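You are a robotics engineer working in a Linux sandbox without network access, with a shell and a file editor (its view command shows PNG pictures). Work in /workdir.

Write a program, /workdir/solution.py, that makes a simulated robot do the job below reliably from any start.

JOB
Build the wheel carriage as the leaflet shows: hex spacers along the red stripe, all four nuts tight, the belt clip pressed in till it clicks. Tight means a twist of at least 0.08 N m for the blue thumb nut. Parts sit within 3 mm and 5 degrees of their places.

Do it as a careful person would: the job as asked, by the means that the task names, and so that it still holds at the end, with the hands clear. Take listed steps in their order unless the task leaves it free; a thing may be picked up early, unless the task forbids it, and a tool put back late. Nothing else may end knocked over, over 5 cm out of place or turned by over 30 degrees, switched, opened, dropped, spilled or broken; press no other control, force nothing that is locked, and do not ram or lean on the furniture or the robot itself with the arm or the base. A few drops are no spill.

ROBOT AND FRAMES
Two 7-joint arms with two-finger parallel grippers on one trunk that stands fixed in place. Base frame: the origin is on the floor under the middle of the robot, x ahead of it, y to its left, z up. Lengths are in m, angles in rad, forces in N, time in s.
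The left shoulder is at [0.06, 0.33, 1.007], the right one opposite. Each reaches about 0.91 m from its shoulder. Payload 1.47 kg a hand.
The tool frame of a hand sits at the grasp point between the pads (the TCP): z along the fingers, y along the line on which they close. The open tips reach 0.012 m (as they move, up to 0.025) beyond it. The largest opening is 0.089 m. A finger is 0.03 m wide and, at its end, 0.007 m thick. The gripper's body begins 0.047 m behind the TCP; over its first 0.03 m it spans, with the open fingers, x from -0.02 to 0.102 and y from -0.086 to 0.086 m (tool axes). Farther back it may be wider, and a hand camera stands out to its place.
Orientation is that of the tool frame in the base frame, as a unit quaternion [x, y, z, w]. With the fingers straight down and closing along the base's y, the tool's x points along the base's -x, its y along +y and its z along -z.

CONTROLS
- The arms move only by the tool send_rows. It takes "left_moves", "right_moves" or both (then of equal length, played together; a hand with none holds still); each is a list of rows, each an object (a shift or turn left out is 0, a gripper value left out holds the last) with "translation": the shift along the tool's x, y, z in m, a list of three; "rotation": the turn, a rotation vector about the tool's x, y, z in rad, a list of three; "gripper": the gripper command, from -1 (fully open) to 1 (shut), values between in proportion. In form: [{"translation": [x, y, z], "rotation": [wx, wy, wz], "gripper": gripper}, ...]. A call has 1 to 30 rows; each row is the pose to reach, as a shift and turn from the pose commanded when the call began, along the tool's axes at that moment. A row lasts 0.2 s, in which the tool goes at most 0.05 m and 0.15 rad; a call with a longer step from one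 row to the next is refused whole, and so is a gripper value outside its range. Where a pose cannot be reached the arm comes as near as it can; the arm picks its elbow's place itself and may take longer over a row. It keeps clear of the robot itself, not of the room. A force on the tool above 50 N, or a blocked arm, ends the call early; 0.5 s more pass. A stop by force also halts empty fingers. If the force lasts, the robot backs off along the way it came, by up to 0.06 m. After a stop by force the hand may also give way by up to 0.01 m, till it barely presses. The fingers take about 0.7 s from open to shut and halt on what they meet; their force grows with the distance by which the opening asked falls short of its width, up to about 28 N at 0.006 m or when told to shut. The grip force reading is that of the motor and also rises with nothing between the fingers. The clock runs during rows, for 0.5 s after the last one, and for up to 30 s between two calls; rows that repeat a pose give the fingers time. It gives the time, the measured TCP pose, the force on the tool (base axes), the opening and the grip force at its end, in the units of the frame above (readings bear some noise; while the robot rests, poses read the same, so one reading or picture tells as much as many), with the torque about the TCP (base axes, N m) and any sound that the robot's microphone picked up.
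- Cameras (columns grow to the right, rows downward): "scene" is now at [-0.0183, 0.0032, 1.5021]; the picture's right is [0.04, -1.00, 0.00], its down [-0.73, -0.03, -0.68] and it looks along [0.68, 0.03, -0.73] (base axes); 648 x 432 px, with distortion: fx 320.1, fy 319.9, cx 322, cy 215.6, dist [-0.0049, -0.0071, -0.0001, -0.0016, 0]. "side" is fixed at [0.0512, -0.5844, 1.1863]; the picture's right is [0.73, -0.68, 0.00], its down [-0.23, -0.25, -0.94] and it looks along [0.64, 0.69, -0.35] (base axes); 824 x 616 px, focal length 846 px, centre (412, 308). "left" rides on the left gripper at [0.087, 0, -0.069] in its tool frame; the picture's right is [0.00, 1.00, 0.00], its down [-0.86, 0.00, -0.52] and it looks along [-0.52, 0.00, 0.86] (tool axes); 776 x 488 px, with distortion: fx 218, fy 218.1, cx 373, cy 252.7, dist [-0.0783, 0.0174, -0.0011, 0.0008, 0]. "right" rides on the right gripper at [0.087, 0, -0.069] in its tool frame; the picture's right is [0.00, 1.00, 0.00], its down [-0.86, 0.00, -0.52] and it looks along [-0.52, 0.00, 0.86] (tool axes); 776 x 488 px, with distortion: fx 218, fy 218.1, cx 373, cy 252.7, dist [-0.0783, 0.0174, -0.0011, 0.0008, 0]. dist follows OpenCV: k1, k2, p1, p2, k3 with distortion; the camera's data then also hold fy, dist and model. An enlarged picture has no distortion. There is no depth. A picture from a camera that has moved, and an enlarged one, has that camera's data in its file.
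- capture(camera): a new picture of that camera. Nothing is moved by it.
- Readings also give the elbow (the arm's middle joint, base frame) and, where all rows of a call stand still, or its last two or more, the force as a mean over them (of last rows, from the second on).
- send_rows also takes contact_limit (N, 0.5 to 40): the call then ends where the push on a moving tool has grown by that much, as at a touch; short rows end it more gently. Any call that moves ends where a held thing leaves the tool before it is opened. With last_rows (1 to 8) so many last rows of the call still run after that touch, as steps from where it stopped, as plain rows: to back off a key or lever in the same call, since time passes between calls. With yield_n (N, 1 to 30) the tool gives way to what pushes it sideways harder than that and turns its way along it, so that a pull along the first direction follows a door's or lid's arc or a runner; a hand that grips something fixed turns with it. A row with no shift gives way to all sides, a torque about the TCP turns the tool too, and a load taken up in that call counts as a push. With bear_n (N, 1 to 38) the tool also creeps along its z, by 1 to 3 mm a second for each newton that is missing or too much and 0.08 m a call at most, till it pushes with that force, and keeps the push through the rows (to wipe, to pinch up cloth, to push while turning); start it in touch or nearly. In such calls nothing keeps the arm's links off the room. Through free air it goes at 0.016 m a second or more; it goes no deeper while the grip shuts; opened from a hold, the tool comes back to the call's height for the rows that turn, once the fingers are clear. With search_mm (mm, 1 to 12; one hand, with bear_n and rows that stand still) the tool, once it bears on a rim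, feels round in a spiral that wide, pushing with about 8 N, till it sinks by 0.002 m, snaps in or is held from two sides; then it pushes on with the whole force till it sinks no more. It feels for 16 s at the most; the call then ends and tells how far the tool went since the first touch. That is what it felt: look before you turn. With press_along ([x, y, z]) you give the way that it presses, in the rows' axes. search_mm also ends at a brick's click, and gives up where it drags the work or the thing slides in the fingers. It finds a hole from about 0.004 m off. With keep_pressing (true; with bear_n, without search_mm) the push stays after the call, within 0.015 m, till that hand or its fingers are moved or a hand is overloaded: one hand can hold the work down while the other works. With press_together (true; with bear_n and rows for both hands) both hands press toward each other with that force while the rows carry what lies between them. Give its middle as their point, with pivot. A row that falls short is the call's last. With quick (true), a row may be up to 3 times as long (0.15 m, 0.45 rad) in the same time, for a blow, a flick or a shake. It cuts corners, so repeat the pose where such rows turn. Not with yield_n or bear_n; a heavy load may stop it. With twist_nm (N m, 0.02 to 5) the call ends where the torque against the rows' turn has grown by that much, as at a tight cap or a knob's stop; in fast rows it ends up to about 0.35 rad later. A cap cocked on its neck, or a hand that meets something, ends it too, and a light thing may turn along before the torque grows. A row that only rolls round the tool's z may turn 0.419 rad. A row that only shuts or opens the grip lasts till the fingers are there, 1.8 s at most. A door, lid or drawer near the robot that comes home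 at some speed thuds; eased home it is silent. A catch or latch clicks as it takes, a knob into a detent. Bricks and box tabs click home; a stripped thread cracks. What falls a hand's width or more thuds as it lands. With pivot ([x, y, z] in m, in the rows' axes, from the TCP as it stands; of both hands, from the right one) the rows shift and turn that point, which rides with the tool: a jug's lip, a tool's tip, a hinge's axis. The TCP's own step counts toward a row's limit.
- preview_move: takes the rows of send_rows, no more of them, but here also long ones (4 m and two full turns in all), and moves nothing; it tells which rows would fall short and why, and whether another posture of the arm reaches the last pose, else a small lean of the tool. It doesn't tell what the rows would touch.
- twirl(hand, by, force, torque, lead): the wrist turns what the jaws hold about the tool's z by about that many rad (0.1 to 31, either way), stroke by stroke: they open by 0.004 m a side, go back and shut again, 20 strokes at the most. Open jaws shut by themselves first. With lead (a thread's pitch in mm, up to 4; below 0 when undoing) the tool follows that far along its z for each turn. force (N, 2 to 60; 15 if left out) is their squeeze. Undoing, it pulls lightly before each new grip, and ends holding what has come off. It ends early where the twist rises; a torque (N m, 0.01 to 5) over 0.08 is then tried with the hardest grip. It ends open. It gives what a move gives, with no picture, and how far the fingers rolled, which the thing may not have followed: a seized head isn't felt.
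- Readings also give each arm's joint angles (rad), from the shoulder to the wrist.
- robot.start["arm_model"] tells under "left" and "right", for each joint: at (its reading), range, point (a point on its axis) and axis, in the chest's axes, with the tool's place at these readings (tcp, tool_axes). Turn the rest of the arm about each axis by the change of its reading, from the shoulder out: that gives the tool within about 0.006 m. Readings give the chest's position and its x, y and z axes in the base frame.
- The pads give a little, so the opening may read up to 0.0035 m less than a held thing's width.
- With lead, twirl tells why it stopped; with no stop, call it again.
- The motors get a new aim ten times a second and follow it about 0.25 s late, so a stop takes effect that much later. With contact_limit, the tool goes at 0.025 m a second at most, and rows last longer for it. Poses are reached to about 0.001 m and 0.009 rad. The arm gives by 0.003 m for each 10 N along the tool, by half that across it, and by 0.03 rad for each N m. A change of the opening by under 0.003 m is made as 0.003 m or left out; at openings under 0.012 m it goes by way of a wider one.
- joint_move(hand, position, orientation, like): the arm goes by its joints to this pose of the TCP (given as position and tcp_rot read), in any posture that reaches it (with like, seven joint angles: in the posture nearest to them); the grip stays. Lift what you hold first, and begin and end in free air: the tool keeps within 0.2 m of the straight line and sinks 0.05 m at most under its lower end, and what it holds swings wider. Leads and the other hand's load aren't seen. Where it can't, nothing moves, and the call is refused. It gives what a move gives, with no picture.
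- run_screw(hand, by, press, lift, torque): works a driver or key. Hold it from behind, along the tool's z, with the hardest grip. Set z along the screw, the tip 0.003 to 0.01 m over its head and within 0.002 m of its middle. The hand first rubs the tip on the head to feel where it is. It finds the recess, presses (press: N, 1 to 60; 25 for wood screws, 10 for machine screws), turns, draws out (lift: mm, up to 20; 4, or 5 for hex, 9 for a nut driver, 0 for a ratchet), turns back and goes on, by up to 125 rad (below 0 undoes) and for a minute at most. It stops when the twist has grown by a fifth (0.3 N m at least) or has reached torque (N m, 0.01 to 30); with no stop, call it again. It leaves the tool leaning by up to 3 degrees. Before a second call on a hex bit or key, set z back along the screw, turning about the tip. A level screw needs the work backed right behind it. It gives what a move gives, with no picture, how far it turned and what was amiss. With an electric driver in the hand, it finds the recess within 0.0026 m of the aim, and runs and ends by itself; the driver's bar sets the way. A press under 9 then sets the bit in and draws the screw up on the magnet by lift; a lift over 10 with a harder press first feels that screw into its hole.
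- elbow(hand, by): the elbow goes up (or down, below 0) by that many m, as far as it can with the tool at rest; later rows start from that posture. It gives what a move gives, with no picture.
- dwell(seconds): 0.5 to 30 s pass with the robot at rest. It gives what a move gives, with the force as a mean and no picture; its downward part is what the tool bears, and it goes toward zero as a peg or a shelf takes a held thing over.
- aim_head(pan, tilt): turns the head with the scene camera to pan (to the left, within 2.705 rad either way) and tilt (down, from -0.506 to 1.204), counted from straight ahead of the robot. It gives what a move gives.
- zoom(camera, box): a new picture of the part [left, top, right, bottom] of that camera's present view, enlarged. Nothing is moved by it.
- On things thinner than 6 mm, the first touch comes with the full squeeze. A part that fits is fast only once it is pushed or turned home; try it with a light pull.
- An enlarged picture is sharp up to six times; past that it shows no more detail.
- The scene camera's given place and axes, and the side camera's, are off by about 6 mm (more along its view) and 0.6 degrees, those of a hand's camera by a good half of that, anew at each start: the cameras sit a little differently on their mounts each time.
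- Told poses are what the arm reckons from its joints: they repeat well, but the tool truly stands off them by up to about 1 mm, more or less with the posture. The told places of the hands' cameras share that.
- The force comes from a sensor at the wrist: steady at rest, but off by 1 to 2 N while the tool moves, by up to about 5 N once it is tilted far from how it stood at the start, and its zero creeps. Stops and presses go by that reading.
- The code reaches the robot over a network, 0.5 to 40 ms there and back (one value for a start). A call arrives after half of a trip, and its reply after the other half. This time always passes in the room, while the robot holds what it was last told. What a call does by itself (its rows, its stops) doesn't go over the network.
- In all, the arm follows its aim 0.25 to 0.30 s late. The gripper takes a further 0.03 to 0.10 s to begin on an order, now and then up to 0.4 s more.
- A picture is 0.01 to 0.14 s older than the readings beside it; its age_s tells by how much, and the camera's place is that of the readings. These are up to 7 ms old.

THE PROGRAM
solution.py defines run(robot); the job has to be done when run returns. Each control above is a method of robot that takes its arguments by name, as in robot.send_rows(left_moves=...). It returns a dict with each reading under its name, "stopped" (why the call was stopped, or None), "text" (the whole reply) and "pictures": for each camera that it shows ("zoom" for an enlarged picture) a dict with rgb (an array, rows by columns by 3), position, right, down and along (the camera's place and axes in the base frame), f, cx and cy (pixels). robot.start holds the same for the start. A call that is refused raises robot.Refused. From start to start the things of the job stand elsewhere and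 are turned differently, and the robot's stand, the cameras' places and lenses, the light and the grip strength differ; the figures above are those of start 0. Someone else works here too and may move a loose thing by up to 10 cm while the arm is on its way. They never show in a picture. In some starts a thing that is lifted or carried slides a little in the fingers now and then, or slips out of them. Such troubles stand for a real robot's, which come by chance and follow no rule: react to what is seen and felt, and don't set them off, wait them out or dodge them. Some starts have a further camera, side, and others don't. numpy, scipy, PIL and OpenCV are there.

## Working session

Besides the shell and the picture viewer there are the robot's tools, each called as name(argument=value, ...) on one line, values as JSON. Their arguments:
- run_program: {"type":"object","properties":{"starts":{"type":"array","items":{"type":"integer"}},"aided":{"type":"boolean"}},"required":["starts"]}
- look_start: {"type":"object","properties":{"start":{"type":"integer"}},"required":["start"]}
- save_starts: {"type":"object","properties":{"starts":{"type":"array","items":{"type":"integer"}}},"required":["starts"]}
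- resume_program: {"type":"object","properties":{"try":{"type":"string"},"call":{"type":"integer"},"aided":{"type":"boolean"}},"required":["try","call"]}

Start 0 reads:
time_s: 0.0
left_position: [0.4762, 0.2155, 1.0058]
left_tcp_rot: [0.0, 1.0, 0.0, 0.0]
left_contact_force: [0.0, 0.0, 0.0]
left_torque: [0.0, 0.0, 0.0]
left_width: 0.0888
left_grip_force: 0.0
left_joint angles: [0.592, -0.157, -0.304, 2.091, -0.051, 1.201, -2.831]
left_elbow: [0.072, 0.3409, 1.304]
right_position: [0.3582, -0.1583, 1.0924]
right_tcp_rot: [0.0, 1.0, -0.001, -0.001]
right_contact_force: [0.0, 0.0, 0.0]
right_torque: [0.0, 0.0, 0.0]
right_width: 0.0888
right_grip_force: 0.1
right_joint angles: [1.117, -0.51, -0.442, 2.105, -0.209, 1.508, -2.402]
right_elbow: [0.0361, -0.431, 1.2858]
chest position: [0.0001, -0.0, 1.0069]
chest axes: [[1.0, 0.0, 0.0], [0.0, 1.0, 0.0], [0.0, 0.0, 1.0]]
head pan, tilt: [0.038, 0.819]
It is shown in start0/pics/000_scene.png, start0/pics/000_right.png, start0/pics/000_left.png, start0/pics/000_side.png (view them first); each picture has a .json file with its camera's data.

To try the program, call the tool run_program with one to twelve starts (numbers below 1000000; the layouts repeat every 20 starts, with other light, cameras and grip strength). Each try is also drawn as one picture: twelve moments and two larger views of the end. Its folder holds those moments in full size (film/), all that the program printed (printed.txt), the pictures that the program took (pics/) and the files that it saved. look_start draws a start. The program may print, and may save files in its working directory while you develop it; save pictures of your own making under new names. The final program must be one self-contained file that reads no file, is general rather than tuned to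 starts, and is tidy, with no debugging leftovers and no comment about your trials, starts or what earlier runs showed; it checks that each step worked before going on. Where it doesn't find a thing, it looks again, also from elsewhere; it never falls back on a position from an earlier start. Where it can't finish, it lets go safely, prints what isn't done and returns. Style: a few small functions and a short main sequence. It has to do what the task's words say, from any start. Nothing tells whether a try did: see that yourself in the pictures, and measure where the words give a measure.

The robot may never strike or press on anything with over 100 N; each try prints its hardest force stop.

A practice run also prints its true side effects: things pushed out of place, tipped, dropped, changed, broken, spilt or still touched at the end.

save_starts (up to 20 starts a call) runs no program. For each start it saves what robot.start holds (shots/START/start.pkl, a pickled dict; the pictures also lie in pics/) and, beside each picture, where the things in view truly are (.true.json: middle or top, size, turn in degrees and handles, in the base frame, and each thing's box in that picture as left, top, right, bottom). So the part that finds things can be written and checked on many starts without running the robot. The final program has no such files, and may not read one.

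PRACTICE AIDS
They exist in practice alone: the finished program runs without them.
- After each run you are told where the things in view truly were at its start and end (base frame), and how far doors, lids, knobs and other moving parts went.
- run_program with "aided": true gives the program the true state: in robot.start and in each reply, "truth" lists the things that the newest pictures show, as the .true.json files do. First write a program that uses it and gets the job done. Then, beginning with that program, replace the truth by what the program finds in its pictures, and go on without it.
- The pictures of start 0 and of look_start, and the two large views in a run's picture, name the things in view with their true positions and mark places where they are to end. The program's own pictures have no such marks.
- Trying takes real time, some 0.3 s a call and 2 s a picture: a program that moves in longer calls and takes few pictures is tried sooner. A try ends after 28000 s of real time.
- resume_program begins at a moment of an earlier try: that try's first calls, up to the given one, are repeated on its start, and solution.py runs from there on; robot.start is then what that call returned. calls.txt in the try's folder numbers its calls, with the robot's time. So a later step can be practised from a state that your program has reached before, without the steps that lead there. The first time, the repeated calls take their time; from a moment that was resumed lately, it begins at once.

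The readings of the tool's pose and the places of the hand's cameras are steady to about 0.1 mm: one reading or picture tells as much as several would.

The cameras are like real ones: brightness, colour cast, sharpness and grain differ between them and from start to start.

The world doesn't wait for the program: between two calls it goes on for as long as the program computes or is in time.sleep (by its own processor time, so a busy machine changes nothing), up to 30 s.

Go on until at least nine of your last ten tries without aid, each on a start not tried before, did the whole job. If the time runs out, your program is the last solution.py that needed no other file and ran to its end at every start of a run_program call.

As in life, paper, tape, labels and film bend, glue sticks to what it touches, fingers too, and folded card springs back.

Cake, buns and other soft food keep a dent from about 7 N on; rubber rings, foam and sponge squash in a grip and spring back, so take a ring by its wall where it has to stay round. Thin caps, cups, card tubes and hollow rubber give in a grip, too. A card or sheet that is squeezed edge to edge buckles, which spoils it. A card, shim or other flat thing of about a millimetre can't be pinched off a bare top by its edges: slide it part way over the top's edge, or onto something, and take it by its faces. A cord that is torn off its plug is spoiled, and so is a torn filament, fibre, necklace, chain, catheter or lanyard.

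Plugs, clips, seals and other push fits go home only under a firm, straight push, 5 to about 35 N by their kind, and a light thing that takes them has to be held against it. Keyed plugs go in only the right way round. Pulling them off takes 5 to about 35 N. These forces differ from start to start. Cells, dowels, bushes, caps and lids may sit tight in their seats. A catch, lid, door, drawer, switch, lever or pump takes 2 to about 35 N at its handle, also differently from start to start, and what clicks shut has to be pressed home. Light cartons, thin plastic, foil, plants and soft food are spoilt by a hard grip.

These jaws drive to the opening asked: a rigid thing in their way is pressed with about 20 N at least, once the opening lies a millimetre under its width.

```bash
cd /workdir; ls -laR . | head -60; for f in start0/pics/*.json; do echo $f; cat $f; echo; done; nproc; free -g; python3 -V
```

```text
.:
total 16
drwxr-xr-x  4 agent agent 4096 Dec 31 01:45 .
drwxr-xr-x 22 root  root  4096 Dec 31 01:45 ..
drwxr-xr-x  2 agent agent 4096 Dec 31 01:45 pics
drwxr-xr-x  3 agent agent 4096 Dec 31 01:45 start0

./pics:
total 8
drwxr-xr-x 2 agent agent 4096 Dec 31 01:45 .
drwxr-xr-x 4 agent agent 4096 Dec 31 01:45 ..

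./start0:
total 12
drwxr-xr-x 3 agent agent 4096 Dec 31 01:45 .
drwxr-xr-x 4 agent agent 4096 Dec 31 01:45 ..
drwxr-xr-x 2 agent agent 4096 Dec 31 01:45 pics

./start0/pics:
total 2312
drwxr-xr-x 2 agent agent   4096 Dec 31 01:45 .
drwxr-xr-x 3 agent agent   4096 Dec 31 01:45 ..
-rw-r--r-- 1 agent agent    273 Jan  1  1970 000_left.json
-rw-r--r-- 1 agent agent 542021 Jan  1  1970 000_left.png
-rw-r--r-- 1 agent agent    276 Jan  1  1970 000_right.json
-rw-r--r-- 1 agent agent 537550 Jan  1  1970 000_right.png
-rw-r--r-- 1 agent agent    276 Jan  1  1970 000_scene.json
-rw-r--r-- 1 agent agent 414125 Jan  1  1970 000_scene.png
-rw-r--r-- 1 agent agent    198 Jan  1  1970 000_side.json
-rw-r--r-- 1 agent agent 837902 Jan  1  1970 000_side.png
start0/pics/000_left.json
{"position": [0.389, 0.2152, 1.0753], "right": [-0.0008, 1.0, 0.0003], "down": [0.8557, 0.0006, 0.5175], "along": [0.5175, 0.0006, -0.8557], "f": 218.0, "cx": 373.0, "cy": 252.7, "fy": 218.1, "dist": [-0.0783, 0.0174, -0.0011, 0.0008, 0], "model": "radial", "age_s": 0.054}
start0/pics/000_right.json
{"position": [0.2724, -0.1583, 1.1622], "right": [-0.0014, 1.0, -0.0007], "down": [0.8565, 0.0016, 0.5161], "along": [0.5161, 0.0002, -0.8565], "f": 218.0, "cx": 373.0, "cy": 252.7, "fy": 218.1, "dist": [-0.0783, 0.0174, -0.0011, 0.0008, 0], "model": "radial", "age_s": 0.055}
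start0/pics/000_scene.json
{"position": [-0.0183, 0.0032, 1.5021], "right": [0.0382, -0.9993, 0.0], "down": [-0.7295, -0.0279, -0.6835], "along": [0.683, 0.0261, -0.73], "f": 320.1, "cx": 322.0, "cy": 215.6, "fy": 319.9, "dist": [-0.0049, -0.0071, -0.0001, -0.0016, 0], "model": "radial", "age_s": 0.03}
start0/pics/000_side.json
{"position": [0.0512, -0.5844, 1.1863], "right": [0.7341, -0.679, 0.0], "down": [-0.2346, -0.2536, -0.9384], "along": [0.6372, 0.6889, -0.3455], "f": 846.2, "cx": 412.0, "cy": 308.0, "age_s": 0.028}
2
               total        used        free      shared  buff/cache   available
Mem:               3           0           3           0           0           3
Swap:              0           0           0
Python 3.13.15
```

View /workdir/start0/pics/000_scene.png

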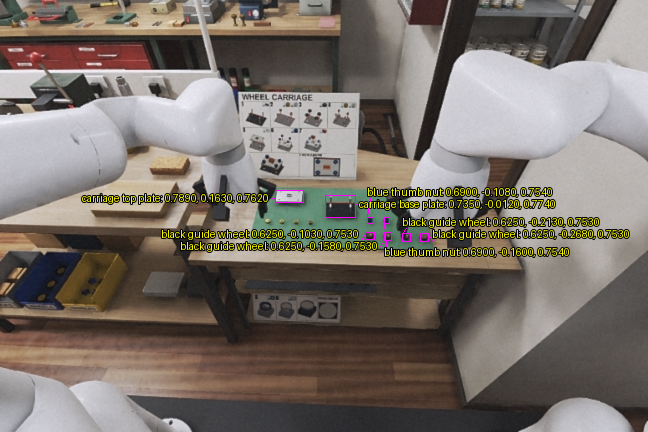

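View /workdir/start0/pics/000_right.png

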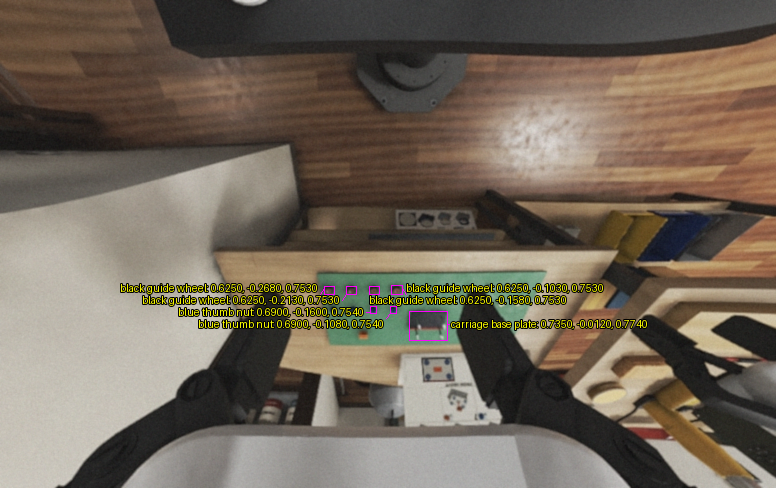

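View /workdir/start0/pics/000_left.png

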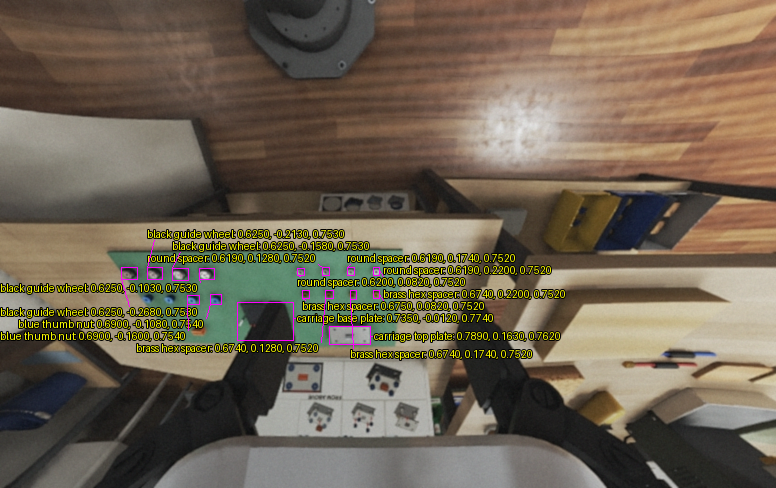

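View /workdir/start0/pics/000_side.png

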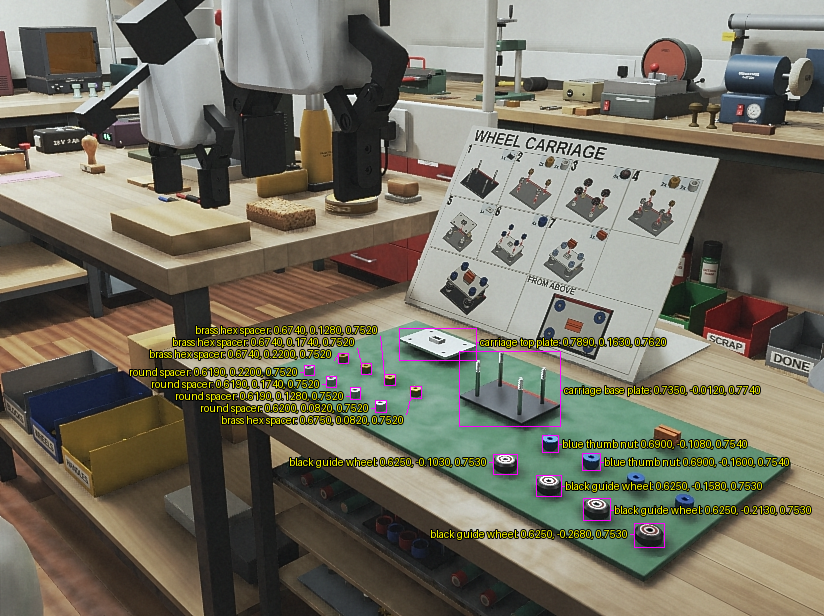

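save_starts(starts=[0,1,2,3,4,5,6,7,8,9,10,11,12,13,14,15,16,17,18,19])

```text
shots/0: start.pkl, pics/000_scene.true.json, pics/000_right.true.json, pics/000_left.true.json, pics/000_side.true.json
shots/1: start.pkl, pics/000_scene.true.json, pics/000_right.true.json, pics/000_left.true.json, pics/000_side.true.json
shots/2: start.pkl, pics/000_scene.true.json, pics/000_right.true.json, pics/000_left.true.json, pics/000_side.true.json
shots/3: start.pkl, pics/000_scene.true.json, pics/000_right.true.json, pics/000_left.true.json, pics/000_side.true.json
shots/4: start.pkl, pics/000_scene.true.json, pics/000_right.true.json, pics/000_left.true.json, pics/000_side.true.json
shots/5: start.pkl, pics/000_scene.true.json, pics/000_right.true.json, pics/000_left.true.json, pics/000_side.true.json
shots/6: start.pkl, pics/000_scene.true.json, pics/000_right.true.json, pics/000_left.true.json, pics/000_side.true.json
shots/7: start.pkl, pics/000_scene.true.json, pics/000_right.true.json, pics/000_left.true.json, pics/000_side.true.json
shots/8: start.pkl, pics/000_scene.true.json, pics/000_right.true.json, pics/000_left.true.json, pics/000_side.true.json
shots/9: start.pkl, pics/000_scene.true.json, pics/000_right.true.json, pics/000_left.true.json, pics/000_side.true.json
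shots/10: start.pkl, pics/000_scene.true.json, pics/000_right.true.json, pics/000_left.true.json, pics/000_side.true.json
shots/11: start.pkl, pics/000_scene.true.json, pics/000_right.true.json, pics/000_left.true.json, pics/000_side.true.json
shots/12: start.pkl, pics/000_scene.true.json, pics/000_right.true.json, pics/000_left.true.json, pics/000_side.true.json
shots/13: start.pkl, pics/000_scene.true.json, pics/000_right.true.json, pics/000_left.true.json, pics/000_side.true.json
shots/14: start.pkl, pics/000_scene.true.json, pics/000_right.true.json, pics/000_left.true.json, pics/000_side.true.json
shots/15: start.pkl, pics/000_scene.true.json, pics/000_right.true.json, pics/000_left.true.json, pics/000_side.true.json
shots/16: start.pkl, pics/000_scene.true.json, pics/000_right.true.json, pics/000_left.true.json, pics/000_side.true.json
shots/17: start.pkl, pics/000_scene.true.json, pics/000_right.true.json, pics/000_left.true.json, pics/000_side.true.json
shots/18: start.pkl, pics/000_scene.true.json, pics/000_right.true.json, pics/000_left.true.json, pics/000_side.true.json
shots/19: start.pkl, pics/000_scene.true.json, pics/000_right.true.json, pics/000_left.true.json, pics/000_side.true.json
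```

```bash
cd /workdir; ls -R shots | head -40; cat shots/0/pics/*scene*.true.json | head -150
```

```text
shots:
0
1
10
11
12
13
14
15
16
17
18
19
2
3
4
5
6
7
8
9

shots/0:
pics
start.pkl

shots/0/pics:
000_left.json
000_left.png
000_left.true.json
000_right.json
000_right.png
000_right.true.json
000_scene.json
000_scene.png
000_scene.true.json
000_side.json
000_side.png
000_side.true.json

{"time_s": 0.0, "things": [{"name": "carriage base plate", "centre": [0.735, -0.012, 0.774], "size": [0.096, 0.068, 0.052], "yaw": -90.0, "tilt": 0, "foot_top_z": [0.748, 0.8], "box": [325, 195, 355, 217]}, {"name": "round spacer", "centre": [0.62, 0.082, 0.752], "size": [0.012, 0.012, 0.009], "yaw": -90.0, "tilt": 0, "foot_top_z": [0.748, 0.757]}, {"name": "round spacer", "centre": [0.619, 0.174, 0.752], "size": [0.012, 0.012, 0.009], "yaw": -90.0, "tilt": 0, "foot_top_z": [0.748, 0.757]}, {"name": "black guide wheel", "centre": [0.625, -0.103, 0.753], "size": [0.024, 0.024, 0.011], "yaw": -90.0, "tilt": 0, "foot_top_z": [0.748, 0.759], "box": [365, 232, 374, 239]}, {"name": "round spacer", "centre": [0.619, 0.128, 0.752], "size": [0.012, 0.012, 0.009], "yaw": -90.0, "tilt": 0, "foot_top_z": [0.748, 0.757]}, {"name": "round spacer", "centre": [0.619, 0.22, 0.752], "size": [0.012, 0.012, 0.009], "yaw": -90.0, "tilt": 0, "foot_top_z": [0.748, 0.757]}, {"name": "black guide wheel", "centre": [0.625, -0.158, 0.753], "size": [0.024, 0.024, 0.011], "yaw": -90.0, "tilt": 0, "foot_top_z": [0.748, 0.759], "box": [384, 232, 391, 240]}, {"name": "brass hex spacer", "centre": [0.675, 0.082, 0.752], "size": [0.012, 0.014, 0.009], "yaw": -90.0, "tilt": 0, "foot_top_z": [0.748, 0.757]}, {"name": "brass hex spacer", "centre": [0.674, 0.174, 0.752], "size": [0.012, 0.014, 0.009], "yaw": -90.0, "tilt":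 0, "foot_top_z": [0.748, 0.757]}, {"name": "black guide wheel", "centre": [0.625, -0.213, 0.753], "size": [0.024, 0.024, 0.011], "yaw": -90.0, "tilt": 0, "foot_top_z": [0.748, 0.759], "box": [402, 233, 410, 241]}, {"name": "brass hex spacer", "centre": [0.674, 0.128, 0.752], "size": [0.012, 0.014, 0.009], "yaw": -90.0, "tilt": 0, "foot_top_z": [0.748, 0.757]}, {"name": "brass hex spacer", "centre": [0.674, 0.22, 0.752], "size": [0.012, 0.014, 0.009], "yaw": -90.0, "tilt": 0, "foot_top_z": [0.748, 0.757]}, {"name": "black guide wheel", "centre": [0.625, -0.268, 0.753], "size": [0.024, 0.024, 0.011], "yaw": -90.0, "tilt": 0, "foot_top_z": [0.748, 0.759], "box": [420, 233, 428, 241]}, {"name": "carriage top plate", "centre": [0.789, 0.163, 0.762], "size": [0.088, 0.058, 0.01], "yaw": -90.0, "tilt": 0, "foot_top_z": [0.757, 0.767], "box": [275, 190, 303, 202]}, {"name": "blue thumb nut", "centre": [0.69, -0.108, 0.754], "size": [0.016, 0.016, 0.012], "yaw": -90.0, "tilt": 0, "foot_top_z": [0.748, 0.76], "box": [367, 217, 373, 223]}, {"name": "blue thumb nut", "centre": [0.69, -0.16, 0.754], "size": [0.016, 0.016, 0.012], "yaw": -90.0, "tilt": 0, "foot_top_z": [0.748, 0.76], "box": [384, 217, 389, 223]}]}
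```

```bash
cd /workdir; mkdir -p dev; cat > dev/summ.py <<'E'
import json,glob,pickle,numpy as np
for s in range(20):
    T={}
    for f in glob.glob(f'shots/{s}/pics/*.true.json'):
        d=json.load(open(f))
        for t in d['things']:
            T[(t['name'],tuple(t['centre']))]=t
    print('== start',s)
    st=pickle.load(open(f'shots/{s}/start.pkl','rb'))
    print(st['left_position'],st['right_position'],st.get('head pan, tilt'))
    names=sorted(set(k[0] for k in T))
    for n in names:
        print('  ',n,[ (k[1],T[k]['yaw']) for k in sorted(T) if k[0]==n], [T[k]['size'] for k in T if k[0]==n][0])
print({k:(type(v)) for k,v in st.items()})
print(st['text'])
print(st['arm_model'])
E
python3 dev/summ.py
```

```text
== start 0
[0.4762, 0.2155, 1.0058] [0.3582, -0.1583, 1.0924] [0.038, 0.819]
   black guide wheel [((0.625, -0.268, 0.753), -90.0), ((0.625, -0.213, 0.753), -90.0), ((0.625, -0.158, 0.753), -90.0), ((0.625, -0.103, 0.753), -90.0)] [0.024, 0.024, 0.011]
   blue thumb nut [((0.69, -0.16, 0.754), -90.0), ((0.69, -0.108, 0.754), -90.0)] [0.016, 0.016, 0.012]
   brass hex spacer [((0.674, 0.128, 0.752), -90.0), ((0.674, 0.174, 0.752), -90.0), ((0.674, 0.22, 0.752), -90.0), ((0.675, 0.082, 0.752), -90.0)] [0.012, 0.014, 0.009]
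   carriage base plate [((0.735, -0.012, 0.774), -90.0)] [0.096, 0.068, 0.052]
   carriage top plate [((0.789, 0.163, 0.762), -90.0)] [0.088, 0.058, 0.01]
   round spacer [((0.619, 0.128, 0.752), -90.0), ((0.619, 0.174, 0.752), -90.0), ((0.619, 0.22, 0.752), -90.0), ((0.62, 0.082, 0.752), -90.0)] [0.012, 0.012, 0.009]
== start 1
[0.4364, 0.1538, 1.0234] [0.4457, -0.2541, 1.0916] [-0.093, 0.805]
   black guide wheel [((0.613, -0.268, 0.753), -91.0), ((0.615, -0.213, 0.753), -91.0), ((0.616, -0.158, 0.753), -91.0), ((0.617, -0.103, 0.753), -91.0)] [0.024, 0.024, 0.011]
   blue thumb nut [((0.681, -0.161, 0.754), -91.0), ((0.682, -0.109, 0.754), -91.0)] [0.016, 0.016, 0.012]
   brass hex spacer [((0.672, 0.081, 0.752), -91.0), ((0.673, 0.127, 0.752), -91.0), ((0.674, 0.173, 0.752), -91.0), ((0.675, 0.219, 0.752), -91.0)] [0.012, 0.014, 0.009]
   carriage base plate [((0.729, -0.015, 0.774), -91.0)] [0.096, 0.068, 0.052]
   carriage top plate [((0.788, 0.158, 0.762), -91.0)] [0.088, 0.058, 0.01]
   round spacer [((0.617, 0.082, 0.752), -91.0), ((0.618, 0.128, 0.752), -91.0), ((0.619, 0.174, 0.752), -91.0), ((0.62, 0.22, 0.752), -91.0)] [0.012, 0.012, 0.009]
== start 2
[0.4295, 0.1734, 1.0171] [0.5717, -0.2872, 1.0001] [0.038, 0.806]
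   black guide wheel [((0.629, -0.256, 0.753), -91.0), ((0.629, -0.201, 0.753), -91.0), ((0.63, -0.146, 0.753), -91.0), ((0.63, -0.091, 0.753), -91.0)] [0.024, 0.024, 0.011]
   blue thumb nut [((0.695, -0.148, 0.754), -91.0), ((0.695, -0.096, 0.754), -91.0)] [0.016, 0.016, 0.012]
   brass hex spacer [((0.682, 0.094, 0.752), -91.0), ((0.682, 0.14, 0.752), -91.0), ((0.683, 0.186, 0.752), -91.0), ((0.683, 0.232, 0.752), -91.0)] [0.012, 0.014, 0.009]
   carriage base plate [((0.741, -0.002, 0.774), -91.0)] [0.096, 0.068, 0.052]
   carriage top plate [((0.798, 0.173, 0.762), -91.0)] [0.088, 0.058, 0.01]
   round spacer [((0.627, 0.094, 0.752), -91.0), ((0.627, 0.14, 0.752), -91.0), ((0.628, 0.186, 0.752), -91.0), ((0.628, 0.232, 0.752), -91.0)] [0.012, 0.012, 0.009]
== start 3
[0.4381, 0.1504, 1.0332] [0.4154, -0.2042, 1.0166] [0.016, 0.805]
   black guide wheel [((0.624, -0.255, 0.753), -91.0), ((0.625, -0.2, 0.753), -91.0), ((0.626, -0.145, 0.753), -91.0), ((0.626, -0.09, 0.753), -91.0)] [0.024, 0.024, 0.011]
   blue thumb nut [((0.691, -0.148, 0.754), -91.0), ((0.691, -0.096, 0.754), -91.0)] [0.016, 0.016, 0.012]
   brass hex spacer [((0.679, 0.094, 0.752), -91.0), ((0.68, 0.14, 0.752), -91.0), ((0.68, 0.186, 0.752), -91.0), ((0.681, 0.232, 0.752), -91.0)] [0.012, 0.014, 0.009]
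   carriage base plate [((0.738, -0.002, 0.774), -91.0)] [0.096, 0.068, 0.052]
   carriage top plate [((0.795, 0.172, 0.762), -91.0)] [0.088, 0.058, 0.01]
   round spacer [((0.624, 0.095, 0.752), -91.0), ((0.625, 0.141, 0.752), -91.0), ((0.625, 0.187, 0.752), -91.0), ((0.626, 0.233, 0.752), -91.0)] [0.012, 0.012, 0.009]
== start 4
[0.4353, 0.157, 1.0681] [0.2716, -0.5339, 0.9951] [-0.168, 0.724]
   black guide wheel [((0.64, -0.245, 0.753), -90.0), ((0.64, -0.19, 0.753), -90.0), ((0.64, -0.135, 0.753), -90.0), ((0.64, -0.08, 0.753), -90.0)] [0.024, 0.024, 0.011]
   blue thumb nut [((0.705, -0.137, 0.754), -90.0), ((0.705, -0.085, 0.754), -90.0)] [0.016, 0.016, 0.012]
   brass hex spacer [((0.69, 0.105, 0.752), -90.0), ((0.69, 0.151, 0.752), -90.0), ((0.69, 0.197, 0.752), -90.0), ((0.69, 0.243, 0.752), -90.0)] [0.012, 0.014, 0.009]
   carriage base plate [((0.75, 0.01, 0.774), -90.0)] [0.096, 0.068, 0.052]
   carriage top plate [((0.805, 0.185, 0.762), -90.0)] [0.088, 0.058, 0.01]
   round spacer [((0.635, 0.105, 0.752), -90.0), ((0.635, 0.151, 0.752), -90.0), ((0.635, 0.197, 0.752), -90.0), ((0.635, 0.243, 0.752), -90.0)] [0.012, 0.012, 0.009]
== start 5
[0.4431, 0.1323, 1.0187] [0.4155, -0.2028, 1.0926] [-0.096, 0.808]
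   black guide wheel [((0.62, -0.269, 0.753), -91.0), ((0.62, -0.214, 0.753), -91.0), ((0.621, -0.159, 0.753), -91.0), ((0.622, -0.104, 0.753), -91.0)] [0.024, 0.024, 0.011]
   blue thumb nut [((0.686, -0.161, 0.754), -91.0), ((0.687, -0.109, 0.754), -91.0)] [0.016, 0.016, 0.012]
   brass hex spacer [((0.674, 0.081, 0.752), -91.0), ((0.674, 0.127, 0.752), -91.0), ((0.675, 0.173, 0.752), -91.0), ((0.675, 0.219, 0.752), -91.0)] [0.012, 0.014, 0.009]
   carriage base plate [((0.733, -0.015, 0.774), -91.0)] [0.096, 0.068, 0.052]
   carriage top plate [((0.79, 0.159, 0.762), -91.0)] [0.088, 0.058, 0.01]
   round spacer [((0.619, 0.081, 0.752), -91.0), ((0.619, 0.127, 0.752), -91.0), ((0.62, 0.173, 0.752), -91.0), ((0.62, 0.219, 0.752), -91.0)] [0.012, 0.012, 0.009]
== start 6
[0.4306, 0.1677, 1.0453] [0.3666, -0.138, 1.0844] [0.178, 0.702]
   black guide wheel [((0.638, -0.076, 0.753), -89.0), ((0.639, -0.131, 0.753), -89.0), ((0.64, -0.241, 0.753), -89.0), ((0.64, -0.186, 0.753), -89.0)] [0.024, 0.024, 0.011]
   blue thumb nut [((0.703, -0.08, 0.754), -89.0), ((0.704, -0.132, 0.754), -89.0)] [0.016, 0.016, 0.012]
   brass hex spacer [((0.684, 0.248, 0.752), -89.0), ((0.685, 0.156, 0.752), -89.0), ((0.685, 0.202, 0.752), -89.0), ((0.686, 0.11, 0.752), -89.0)] [0.012, 0.014, 0.009]
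   carriage base plate [((0.747, 0.015, 0.774), -89.0)] [0.096, 0.068, 0.052]
   carriage top plate [((0.8, 0.191, 0.762), -89.0)] [0.088, 0.058, 0.01]
   round spacer [((0.629, 0.247, 0.752), -89.0), ((0.63, 0.155, 0.752), -89.0), ((0.63, 0.201, 0.752), -89.0), ((0.631, 0.109, 0.752), -89.0)] [0.012, 0.012, 0.009]
== start 7
[0.3649, 0.1403, 1.0916] [0.4027, -0.2283, 1.0758] [0.026, 0.812]
   black guide wheel [((0.609, -0.241, 0.753), -94.0), ((0.613, -0.186, 0.753), -94.0), ((0.616, -0.131, 0.753), -94.0), ((0.62, -0.077, 0.753), -94.0)] [0.024, 0.024, 0.011]
   blue thumb nut [((0.681, -0.138, 0.754), -94.0), ((0.684, -0.086, 0.754), -94.0)] [0.016, 0.016, 0.012]
   brass hex spacer [((0.682, 0.105, 0.752), -94.0), ((0.685, 0.151, 0.752), -94.0), ((0.688, 0.197, 0.752), -94.0), ((0.691, 0.242, 0.752), -94.0)] [0.012, 0.014, 0.009]
   carriage base plate [((0.736, 0.006, 0.774), -94.0)] [0.096, 0.068, 0.052]
   carriage top plate [((0.802, 0.177, 0.762), -94.0)] [0.088, 0.058, 0.01]
   round spacer [((0.627, 0.108, 0.752), -94.0), ((0.63, 0.154, 0.752), -94.0), ((0.634, 0.2, 0.752), -94.0), ((0.637, 0.246, 0.752), -94.0)] [0.012, 0.012, 0.009]
== start 8
[0.438, 0.1491, 1.0504] [0.4208, -0.1928, 1.0438] [-0.075, 0.822]
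   black guide wheel [((0.623, -0.242, 0.753), -92.0), ((0.625, -0.187, 0.753), -92.0), ((0.627, -0.132, 0.753), -92.0), ((0.629, -0.077, 0.753), -92.0)] [0.024, 0.024, 0.011]
   blue thumb nut [((0.692, -0.137, 0.754), -92.0), ((0.694, -0.085, 0.754), -92.0)] [0.016, 0.016, 0.012]
   brass hex spacer [((0.686, 0.105, 0.752), -92.0), ((0.688, 0.151, 0.752), -92.0), ((0.69, 0.197, 0.752), -92.0), ((0.692, 0.243, 0.752), -92.0)] [0.012, 0.014, 0.009]
   carriage base plate [((0.743, 0.008, 0.774), -92.0)] [0.096, 0.068, 0.052]
   carriage top plate [((0.804, 0.181, 0.762), -92.0)] [0.088, 0.058, 0.01]
   round spacer [((0.631, 0.108, 0.752), -92.0), ((0.633, 0.154, 0.752), -92.0), ((0.635, 0.2, 0.752), -92.0), ((0.637, 0.246, 0.752), -92.0)] [0.012, 0.012, 0.009]
== start 9
[0.4771, 0.2399, 1.0025] [0.5643, -0.2972, 1.0134] [0.25, 0.623]
   black guide wheel [((0.609, -0.241, 0.753), -93.0), ((0.611, -0.186, 0.753), -93.0), ((0.614, -0.131, 0.753), -93.0), ((0.616, -0.076, 0.753), -93.0)] [0.024, 0.024, 0.011]
   blue thumb nut [((0.678, -0.136, 0.754), -93.0), ((0.681, -0.084, 0.754), -93.0)] [0.016, 0.016, 0.012]
   brass hex spacer [((0.675, 0.106, 0.752), -93.0), ((0.677, 0.152, 0.752), -93.0), ((0.679, 0.198, 0.752), -93.0), ((0.681, 0.244, 0.752), -93.0)] [0.012, 0.014, 0.009]
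   carriage base plate [((0.73, 0.009, 0.774), -93.0)] [0.096, 0.068, 0.052]
   carriage top plate [((0.793, 0.181, 0.762), -93.0)] [0.088, 0.058, 0.01]
   round spacer [((0.62, 0.109, 0.752), -93.0), ((0.622, 0.155, 0.752), -93.0), ((0.624, 0.201, 0.752), -93.0), ((0.626, 0.247, 0.752), -93.0)] [0.012, 0.012, 0.009]
== start 10
[0.3609, 0.152, 1.0914] [0.3642, -0.1437, 1.0823] [0.093, 0.853]
   black guide wheel [((0.601, -0.238, 0.753), -95.0), ((0.606, -0.183, 0.753), -95.0), ((0.61, -0.129, 0.753), -95.0), ((0.614, -0.074, 0.753), -95.0)] [0.024, 0.024, 0.011]
   blue thumb nut [((0.675, -0.136, 0.754), -95.0), ((0.679, -0.084, 0.754), -95.0)] [0.016, 0.016, 0.012]
   brass hex spacer [((0.679, 0.107, 0.752), -95.0), ((0.682, 0.153, 0.752), -95.0), ((0.686, 0.198, 0.752), -95.0), ((0.69, 0.244, 0.752), -95.0)] [0.012, 0.014, 0.009]
   carriage base plate [((0.731, 0.007, 0.774), -95.0)] [0.096, 0.068, 0.052]
   carriage top plate [((0.8, 0.177, 0.762), -95.0)] [0.088, 0.058, 0.01]
   round spacer [((0.624, 0.111, 0.752), -95.0), ((0.628, 0.157, 0.752), -95.0), ((0.631, 0.203, 0.752), -95.0), ((0.635, 0.249, 0.752), -95.0)] [0.012, 0.012, 0.009]
== start 11
[0.4482, 0.6698, 1.0115] [0.4298, -0.1706, 1.0152] [0.192, 0.684]
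   black guide wheel [((0.622, -0.253, 0.753), -93.0), ((0.624, -0.198, 0.753), -93.0), ((0.627, -0.143, 0.753), -93.0), ((0.629, -0.088, 0.753), -93.0)] [0.024, 0.024, 0.011]
   blue thumb nut [((0.692, -0.148, 0.754), -93.0), ((0.694, -0.096, 0.754), -93.0)] [0.016, 0.016, 0.012]
   brass hex spacer [((0.688, 0.095, 0.752), -93.0), ((0.69, 0.141, 0.752), -93.0), ((0.692, 0.187, 0.752), -93.0), ((0.694, 0.232, 0.752), -93.0)] [0.012, 0.014, 0.009]
   carriage base plate [((0.744, -0.003, 0.774), -93.0)] [0.096, 0.068, 0.052]
   carriage top plate [((0.807, 0.169, 0.762), -93.0)] [0.088, 0.058, 0.01]
   round spacer [((0.633, 0.097, 0.752), -93.0), ((0.635, 0.143, 0.752), -93.0), ((0.637, 0.189, 0.752), -93.0), ((0.64, 0.235, 0.752), -93.0)] [0.012, 0.012, 0.009]
== start 12
[0.4324, 0.1653, 1.0622] [0.4331, -0.1637, 1.0256] [0.044, 0.808]
   black guide wheel [((0.634, -0.081, 0.753), -89.0), ((0.635, -0.136, 0.753), -89.0), ((0.636, -0.191, 0.753), -89.0), ((0.637, -0.246, 0.753), -89.0)] [0.024, 0.024, 0.011]
   blue thumb nut [((0.699, -0.084, 0.754), -89.0), ((0.7, -0.136, 0.754), -89.0)] [0.016, 0.016, 0.012]
   brass hex spacer [((0.677, 0.243, 0.752), -89.0), ((0.678, 0.197, 0.752), -89.0), ((0.679, 0.151, 0.752), -89.0), ((0.68, 0.105, 0.752), -89.0)] [0.012, 0.014, 0.009]
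   carriage base plate [((0.742, 0.011, 0.774), -89.0)] [0.096, 0.068, 0.052]
   carriage top plate [((0.794, 0.187, 0.762), -89.0)] [0.088, 0.058, 0.01]
   round spacer [((0.623, 0.196, 0.752), -89.0), ((0.623, 0.242, 0.752), -89.0), ((0.624, 0.15, 0.752), -89.0), ((0.625, 0.104, 0.752), -89.0)] [0.012, 0.012, 0.009]
== start 13
[0.4363, 0.1539, 1.0422] [0.432, -0.1671, 1.0582] [0.061, 0.806]
   black guide wheel [((0.632, -0.102, 0.753), -89.0), ((0.633, -0.157, 0.753), -89.0), ((0.634, -0.212, 0.753), -89.0), ((0.635, -0.267, 0.753), -89.0)] [0.024, 0.024, 0.011]
   blue thumb nut [((0.697, -0.106, 0.754), -89.0), ((0.698, -0.158, 0.754), -89.0)] [0.016, 0.016, 0.012]
   brass hex spacer [((0.676, 0.222, 0.752), -89.0), ((0.677, 0.176, 0.752), -89.0), ((0.678, 0.13, 0.752), -89.0), ((0.679, 0.084, 0.752), -89.0)] [0.012, 0.014, 0.009]
   carriage base plate [((0.74, -0.01, 0.774), -89.0)] [0.096, 0.068, 0.052]
   carriage top plate [((0.792, 0.166, 0.762), -89.0)] [0.088, 0.058, 0.01]
   round spacer [((0.621, 0.221, 0.752), -89.0), ((0.622, 0.175, 0.752), -89.0), ((0.623, 0.129, 0.752), -89.0), ((0.624, 0.083, 0.752), -89.0)] [0.012, 0.012, 0.009]
== start 14
[0.4799, 0.2342, 1.0102] [0.4108, -0.213, 1.0374] [0.185, 0.602]
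   black guide wheel [((0.641, -0.251, 0.753), -90.0), ((0.641, -0.196, 0.753), -90.0), ((0.641, -0.141, 0.753), -90.0), ((0.641, -0.086, 0.753), -90.0)] [0.024, 0.024, 0.011]
   blue thumb nut [((0.706, -0.143, 0.754), -90.0), ((0.706, -0.091, 0.754), -90.0)] [0.016, 0.016, 0.012]
   brass hex spacer [((0.691, 0.099, 0.752), -90.0), ((0.691, 0.145, 0.752), -90.0), ((0.691, 0.191, 0.752), -90.0), ((0.691, 0.237, 0.752), -90.0)] [0.012, 0.014, 0.009]
   carriage base plate [((0.751, 0.004, 0.774), -90.0)] [0.096, 0.068, 0.052]
   carriage top plate [((0.806, 0.179, 0.762), -90.0)] [0.088, 0.058, 0.01]
   round spacer [((0.636, 0.099, 0.752), -90.0), ((0.636, 0.145, 0.752), -90.0), ((0.636, 0.191, 0.752), -90.0), ((0.636, 0.237, 0.752), -90.0)] [0.012, 0.012, 0.009]
== start 15
[0.4223, 0.1903, 1.048] [0.4284, -0.1769, 1.0277] [0.194, 0.627]
   black guide wheel [((0.639, -0.094, 0.753), -89.0), ((0.64, -0.149, 0.753), -89.0), ((0.641, -0.204, 0.753), -89.0), ((0.642, -0.259, 0.753), -89.0)] [0.024, 0.024, 0.011]
   blue thumb nut [((0.704, -0.098, 0.754), -89.0), ((0.705, -0.15, 0.754), -89.0)] [0.016, 0.016, 0.012]
   brass hex spacer [((0.685, 0.183, 0.752), -89.0), ((0.685, 0.229, 0.752), -89.0), ((0.686, 0.137, 0.752), -89.0), ((0.687, 0.091, 0.752), -89.0)] [0.012, 0.014, 0.009]
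   carriage base plate [((0.748, -0.003, 0.774), -89.0)] [0.096, 0.068, 0.052]
   carriage top plate [((0.8, 0.173, 0.762), -89.0)] [0.088, 0.058, 0.01]
   round spacer [((0.63, 0.182, 0.752), -89.0), ((0.63, 0.228, 0.752), -89.0), ((0.631, 0.136, 0.752), -89.0), ((0.632, 0.09, 0.752), -89.0)] [0.012, 0.012, 0.009]
== start 16
[0.4317, 0.1671, 1.0289] [0.5697, -0.2938, 1.0126] [0.024, 0.813]
   black guide wheel [((0.631, -0.26, 0.753), -91.0), ((0.633, -0.205, 0.753), -91.0), ((0.634, -0.15, 0.753), -91.0), ((0.635, -0.095, 0.753), -91.0)] [0.024, 0.024, 0.011]
   blue thumb nut [((0.699, -0.153, 0.754), -91.0), ((0.7, -0.101, 0.754), -91.0)] [0.016, 0.016, 0.012]
   brass hex spacer [((0.69, 0.089, 0.752), -91.0), ((0.691, 0.135, 0.752), -91.0), ((0.692, 0.181, 0.752), -91.0), ((0.694, 0.227, 0.752), -91.0)] [0.012, 0.014, 0.009]
   carriage base plate [((0.748, -0.007, 0.774), -91.0)] [0.096, 0.068, 0.052]
   carriage top plate [((0.807, 0.166, 0.762), -91.0)] [0.088, 0.058, 0.01]
   round spacer [((0.635, 0.09, 0.752), -91.0), ((0.636, 0.136, 0.752), -91.0), ((0.637, 0.182, 0.752), -91.0), ((0.639, 0.228, 0.752), -91.0)] [0.012, 0.012, 0.009]
== start 17
[0.4236, 0.1862, 1.0382] [0.5357, -0.2223, 0.993] [-0.002, 0.778]
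   black guide wheel [((0.639, -0.099, 0.753), -89.0), ((0.64, -0.154, 0.753), -89.0), ((0.641, -0.264, 0.753), -89.0), ((0.641, -0.209, 0.753), -89.0)] [0.024, 0.024, 0.011]
   blue thumb nut [((0.704, -0.103, 0.754), -89.0), ((0.705, -0.155, 0.754), -89.0)] [0.016, 0.016, 0.012]
   brass hex spacer [((0.684, 0.225, 0.752), -89.0), ((0.685, 0.133, 0.752), -89.0), ((0.685, 0.179, 0.752), -89.0), ((0.686, 0.087, 0.752), -89.0)] [0.012, 0.014, 0.009]
   carriage base plate [((0.748, -0.008, 0.774), -89.0)] [0.096, 0.068, 0.052]
   carriage top plate [((0.8, 0.168, 0.762), -89.0)] [0.088, 0.058, 0.01]
   round spacer [((0.629, 0.224, 0.752), -89.0), ((0.63, 0.132, 0.752), -89.0), ((0.63, 0.178, 0.752), -89.0), ((0.631, 0.086, 0.752), -89.0)] [0.012, 0.012, 0.009]
== start 18
[0.4212, 0.1934, 1.0858] [0.2677, -0.5373, 1.0933] [0.187, 0.73]
   black guide wheel [((0.611, -0.254, 0.753), -93.0), ((0.613, -0.199, 0.753), -93.0), ((0.616, -0.144, 0.753), -93.0), ((0.619, -0.089, 0.753), -93.0)] [0.024, 0.024, 0.011]
   blue thumb nut [((0.681, -0.149, 0.754), -93.0), ((0.684, -0.097, 0.754), -93.0)] [0.016, 0.016, 0.012]
   brass hex spacer [((0.678, 0.093, 0.752), -93.0), ((0.68, 0.139, 0.752), -93.0), ((0.683, 0.185, 0.752), -93.0), ((0.685, 0.231, 0.752), -93.0)] [0.012, 0.014, 0.009]
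   carriage base plate [((0.733, -0.005, 0.774), -93.0)] [0.096, 0.068, 0.052]
   carriage top plate [((0.797, 0.167, 0.762), -93.0)] [0.088, 0.058, 0.01]
   round spacer [((0.623, 0.096, 0.752), -93.0), ((0.625, 0.142, 0.752), -93.0), ((0.628, 0.188, 0.752), -93.0), ((0.63, 0.234, 0.752), -93.0)] [0.012, 0.012, 0.009]
== start 19
[0.4257, 0.1807, 1.012] [0.4366, -0.1529, 1.022] [0.005, 0.803]
   black guide wheel [((0.624, -0.246, 0.753), -91.0), ((0.625, -0.191, 0.753), -91.0), ((0.626, -0.136, 0.753), -91.0), ((0.627, -0.081, 0.753), -91.0)] [0.024, 0.024, 0.011]
   blue thumb nut [((0.691, -0.139, 0.754), -91.0), ((0.692, -0.087, 0.754), -91.0)] [0.016, 0.016, 0.012]
   brass hex spacer [((0.681, 0.103, 0.752), -91.0), ((0.682, 0.149, 0.752), -91.0), ((0.682, 0.195, 0.752), -91.0), ((0.683, 0.241, 0.752), -91.0)] [0.012, 0.014, 0.009]
   carriage base plate [((0.739, 0.007, 0.774), -91.0)] [0.096, 0.068, 0.052]
   carriage top plate [((0.797, 0.181, 0.762), -91.0)] [0.088, 0.058, 0.01]
   round spacer [((0.626, 0.104, 0.752), -91.0), ((0.627, 0.15, 0.752), -91.0), ((0.628, 0.196, 0.752), -91.0), ((0.628, 0.242, 0.752), -91.0)] [0.012, 0.012, 0.009]
{'stopped': <class 'NoneType'>, 'text': <class 'str'>, 'time_s': <class 'float'>, 'left_position': <class 'list'>, 'left_tcp_rot': <class 'list'>, 'left_contact_force': <class 'list'>, 'left_torque': <class 'list'>, 'left_width': <class 'float'>, 'left_grip_force': <class 'float'>, 'left_joint angles': <class 'list'>, 'left_elbow': <class 'list'>, 'right_position': <class 'list'>, 'right_tcp_rot': <class 'list'>, 'right_contact_force': <class 'list'>, 'right_torque': <class 'list'>, 'right_width': <class 'float'>, 'right_grip_force': <class 'float'>, 'right_joint angles': <class 'list'>, 'right_elbow': <class 'list'>, 'chest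 position': <class 'list'>, 'chest axes': <class 'list'>, 'head pan, tilt': <class 'list'>, 'pictures': <class 'dict'>, 'arm_model': <class 'dict'>}
time_s: 0.0
left_position: [0.4257, 0.1807, 1.012]
left_tcp_rot: [0.001, 1.0, 0.0, 0.0]
left_contact_force: [0.0, 0.0, 0.0]
left_torque: [0.0, 0.0, 0.0]
left_width: 0.0887
left_grip_force: 0.1
left_joint angles: [0.677, -0.288, -0.258, 2.197, -0.077, 1.223, -2.688]
left_elbow: [0.042, 0.362, 1.3021]
right_position: [0.4366, -0.1529, 1.022]
right_tcp_rot: [0.001, 1.0, 0.0, 0.0]
right_contact_force: [0.0, 0.0, 0.0]
right_torque: [0.0, 0.0, 0.0]
right_width: 0.0887
right_grip_force: 0.1
right_joint angles: [1.452, -0.349, -0.885, 2.094, -0.279, 1.285, -2.463]
right_elbow: [0.0921, -0.4039, 1.294]
chest position: [-0.0001, 0.0002, 1.0069]
chest axes: [[1.0, -0.0004, 0.0], [0.0004, 1.0, 0.0], [0.0, 0.0, 1.0]]
head pan, tilt: [0.005, 0.803]
{'left': {'at': [0.67701, -0.28746, -0.25901, 2.19685, -0.07714, 1.22348, -2.68833], 'range': [[-3.05433, 3.05433], [-2.02458, 2.05949], [-3.05433, 3.05433], [-0.05236, 3.15905], [-3.05433, 3.05433], [-1.65806, 3.10669], [-3.05433, 3.05433]], 'point': [[0.06, 0.33, 0.0], [0.06, 0.33, 0.0], [-0.0048, 0.382, 0.281], [0.0416, 0.362, 0.2954], [0.3572, 0.2145, 0.2517], [0.3572, 0.2145, 0.2517], [0.4256, 0.1811, 0.1547]], 'axis': [[0.0, 0.0, -1.0], [0.6265, 0.7795, 0.0], [0.221, -0.1776, -0.959], [0.4142, 0.9073, -0.0726], [-0.845, 0.4129, 0.3397], [0.439, 0.8985, -0.0002], [-0.0005, 0.0005, 1.0]], 'slides': [False, False, False, False, False, False, False], 'tcp': [0.4256, 0.181, 0.0049], 'tool_axes': [[-1.0, 0.0013, -0.0005], [0.0013, 1.0, -0.0005], [0.0005, -0.0005, -1.0]]}, 'right': {'at': [1.45246, -0.34994, -0.88506, 2.09422, -0.27978, 1.28543, -2.46214], 'range': [[-3.05433, 3.05433], [-2.02458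, 2.05949], [-3.05433, 3.05433], [-0.05236, 3.15905], [-3.05433, 3.05433], [-1.65806, 3.10669], [-3.05433, 3.05433]], 'point': [[0.06, -0.33, 0.0], [0.06, -0.33, 0.0], [0.0481, -0.4297, 0.2752], [0.0922, -0.4035, 0.2866], [0.3777, -0.2006, 0.2617], [0.3777, -0.2006, 0.2617], [0.4368, -0.1528, 0.1647]], 'axis': [[0.0, 0.0, 1.0], [-0.993, 0.1181, 0.0], [-0.0405, -0.3404, 0.9394], [-0.543, 0.7967, 0.2653], [0.7466, 0.6027, -0.2816], [-0.628, 0.7782, 0.0004], [-0.0003, 0.0002, -1.0]], 'slides': [False, False, False, False, False, False, False], 'tcp': [0.4367, -0.1528, 0.0149], 'tool_axes': [[-1.0, 0.0005, 0.0003], [0.0005, 1.0, 0.0002], [-0.0003, 0.0002, -1.0]]}}
```

```bash
cd /workdir; cat > dev/mont.py <<'E'
import sys,cv2,numpy as np
def mont(files,cols,scale=1.0,crop=None):
    ims=[cv2.imread(f) for f in files]
    if crop: ims=[i[crop[1]:crop[3],crop[0]:crop[2]] for i in ims]
    ims=[cv2.resize(i,None,fx=scale,fy=scale,interpolation=cv2.INTER_AREA if scale<1 else cv2.INTER_CUBIC) for i in ims]
    h=max(i.shape[0] for i in ims); w=max(i.shape[1] for i in ims)
    rows=(len(ims)+cols-1)//cols
    out=np.zeros((rows*h,cols*w,3),np.uint8)
    for k,i in enumerate(ims):
        r,c=divmod(k,cols); out[r*h:r*h+i.shape[0],c*w:c*w+i.shape[1]]=i
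    return out
if __name__=='__main__':
    out,cols,scale=sys.argv[1],int(sys.argv[2]),float(sys.argv[3])
    cv2.imwrite(out,mont(sys.argv[4:],cols,scale))
E
python3 dev/mont.py dev/m_side.png 4 0.6 $(for i in 0 1 2 3 4 5 6 7 8 9 10 11; do echo shots/$i/pics/000_side.png; done)
python3 dev/mont.py dev/m_scene.png 4 0.75 $(for i in $(seq 0 19); do echo shots/$i/pics/000_scene.png; done)
```

```text
(no output)
```

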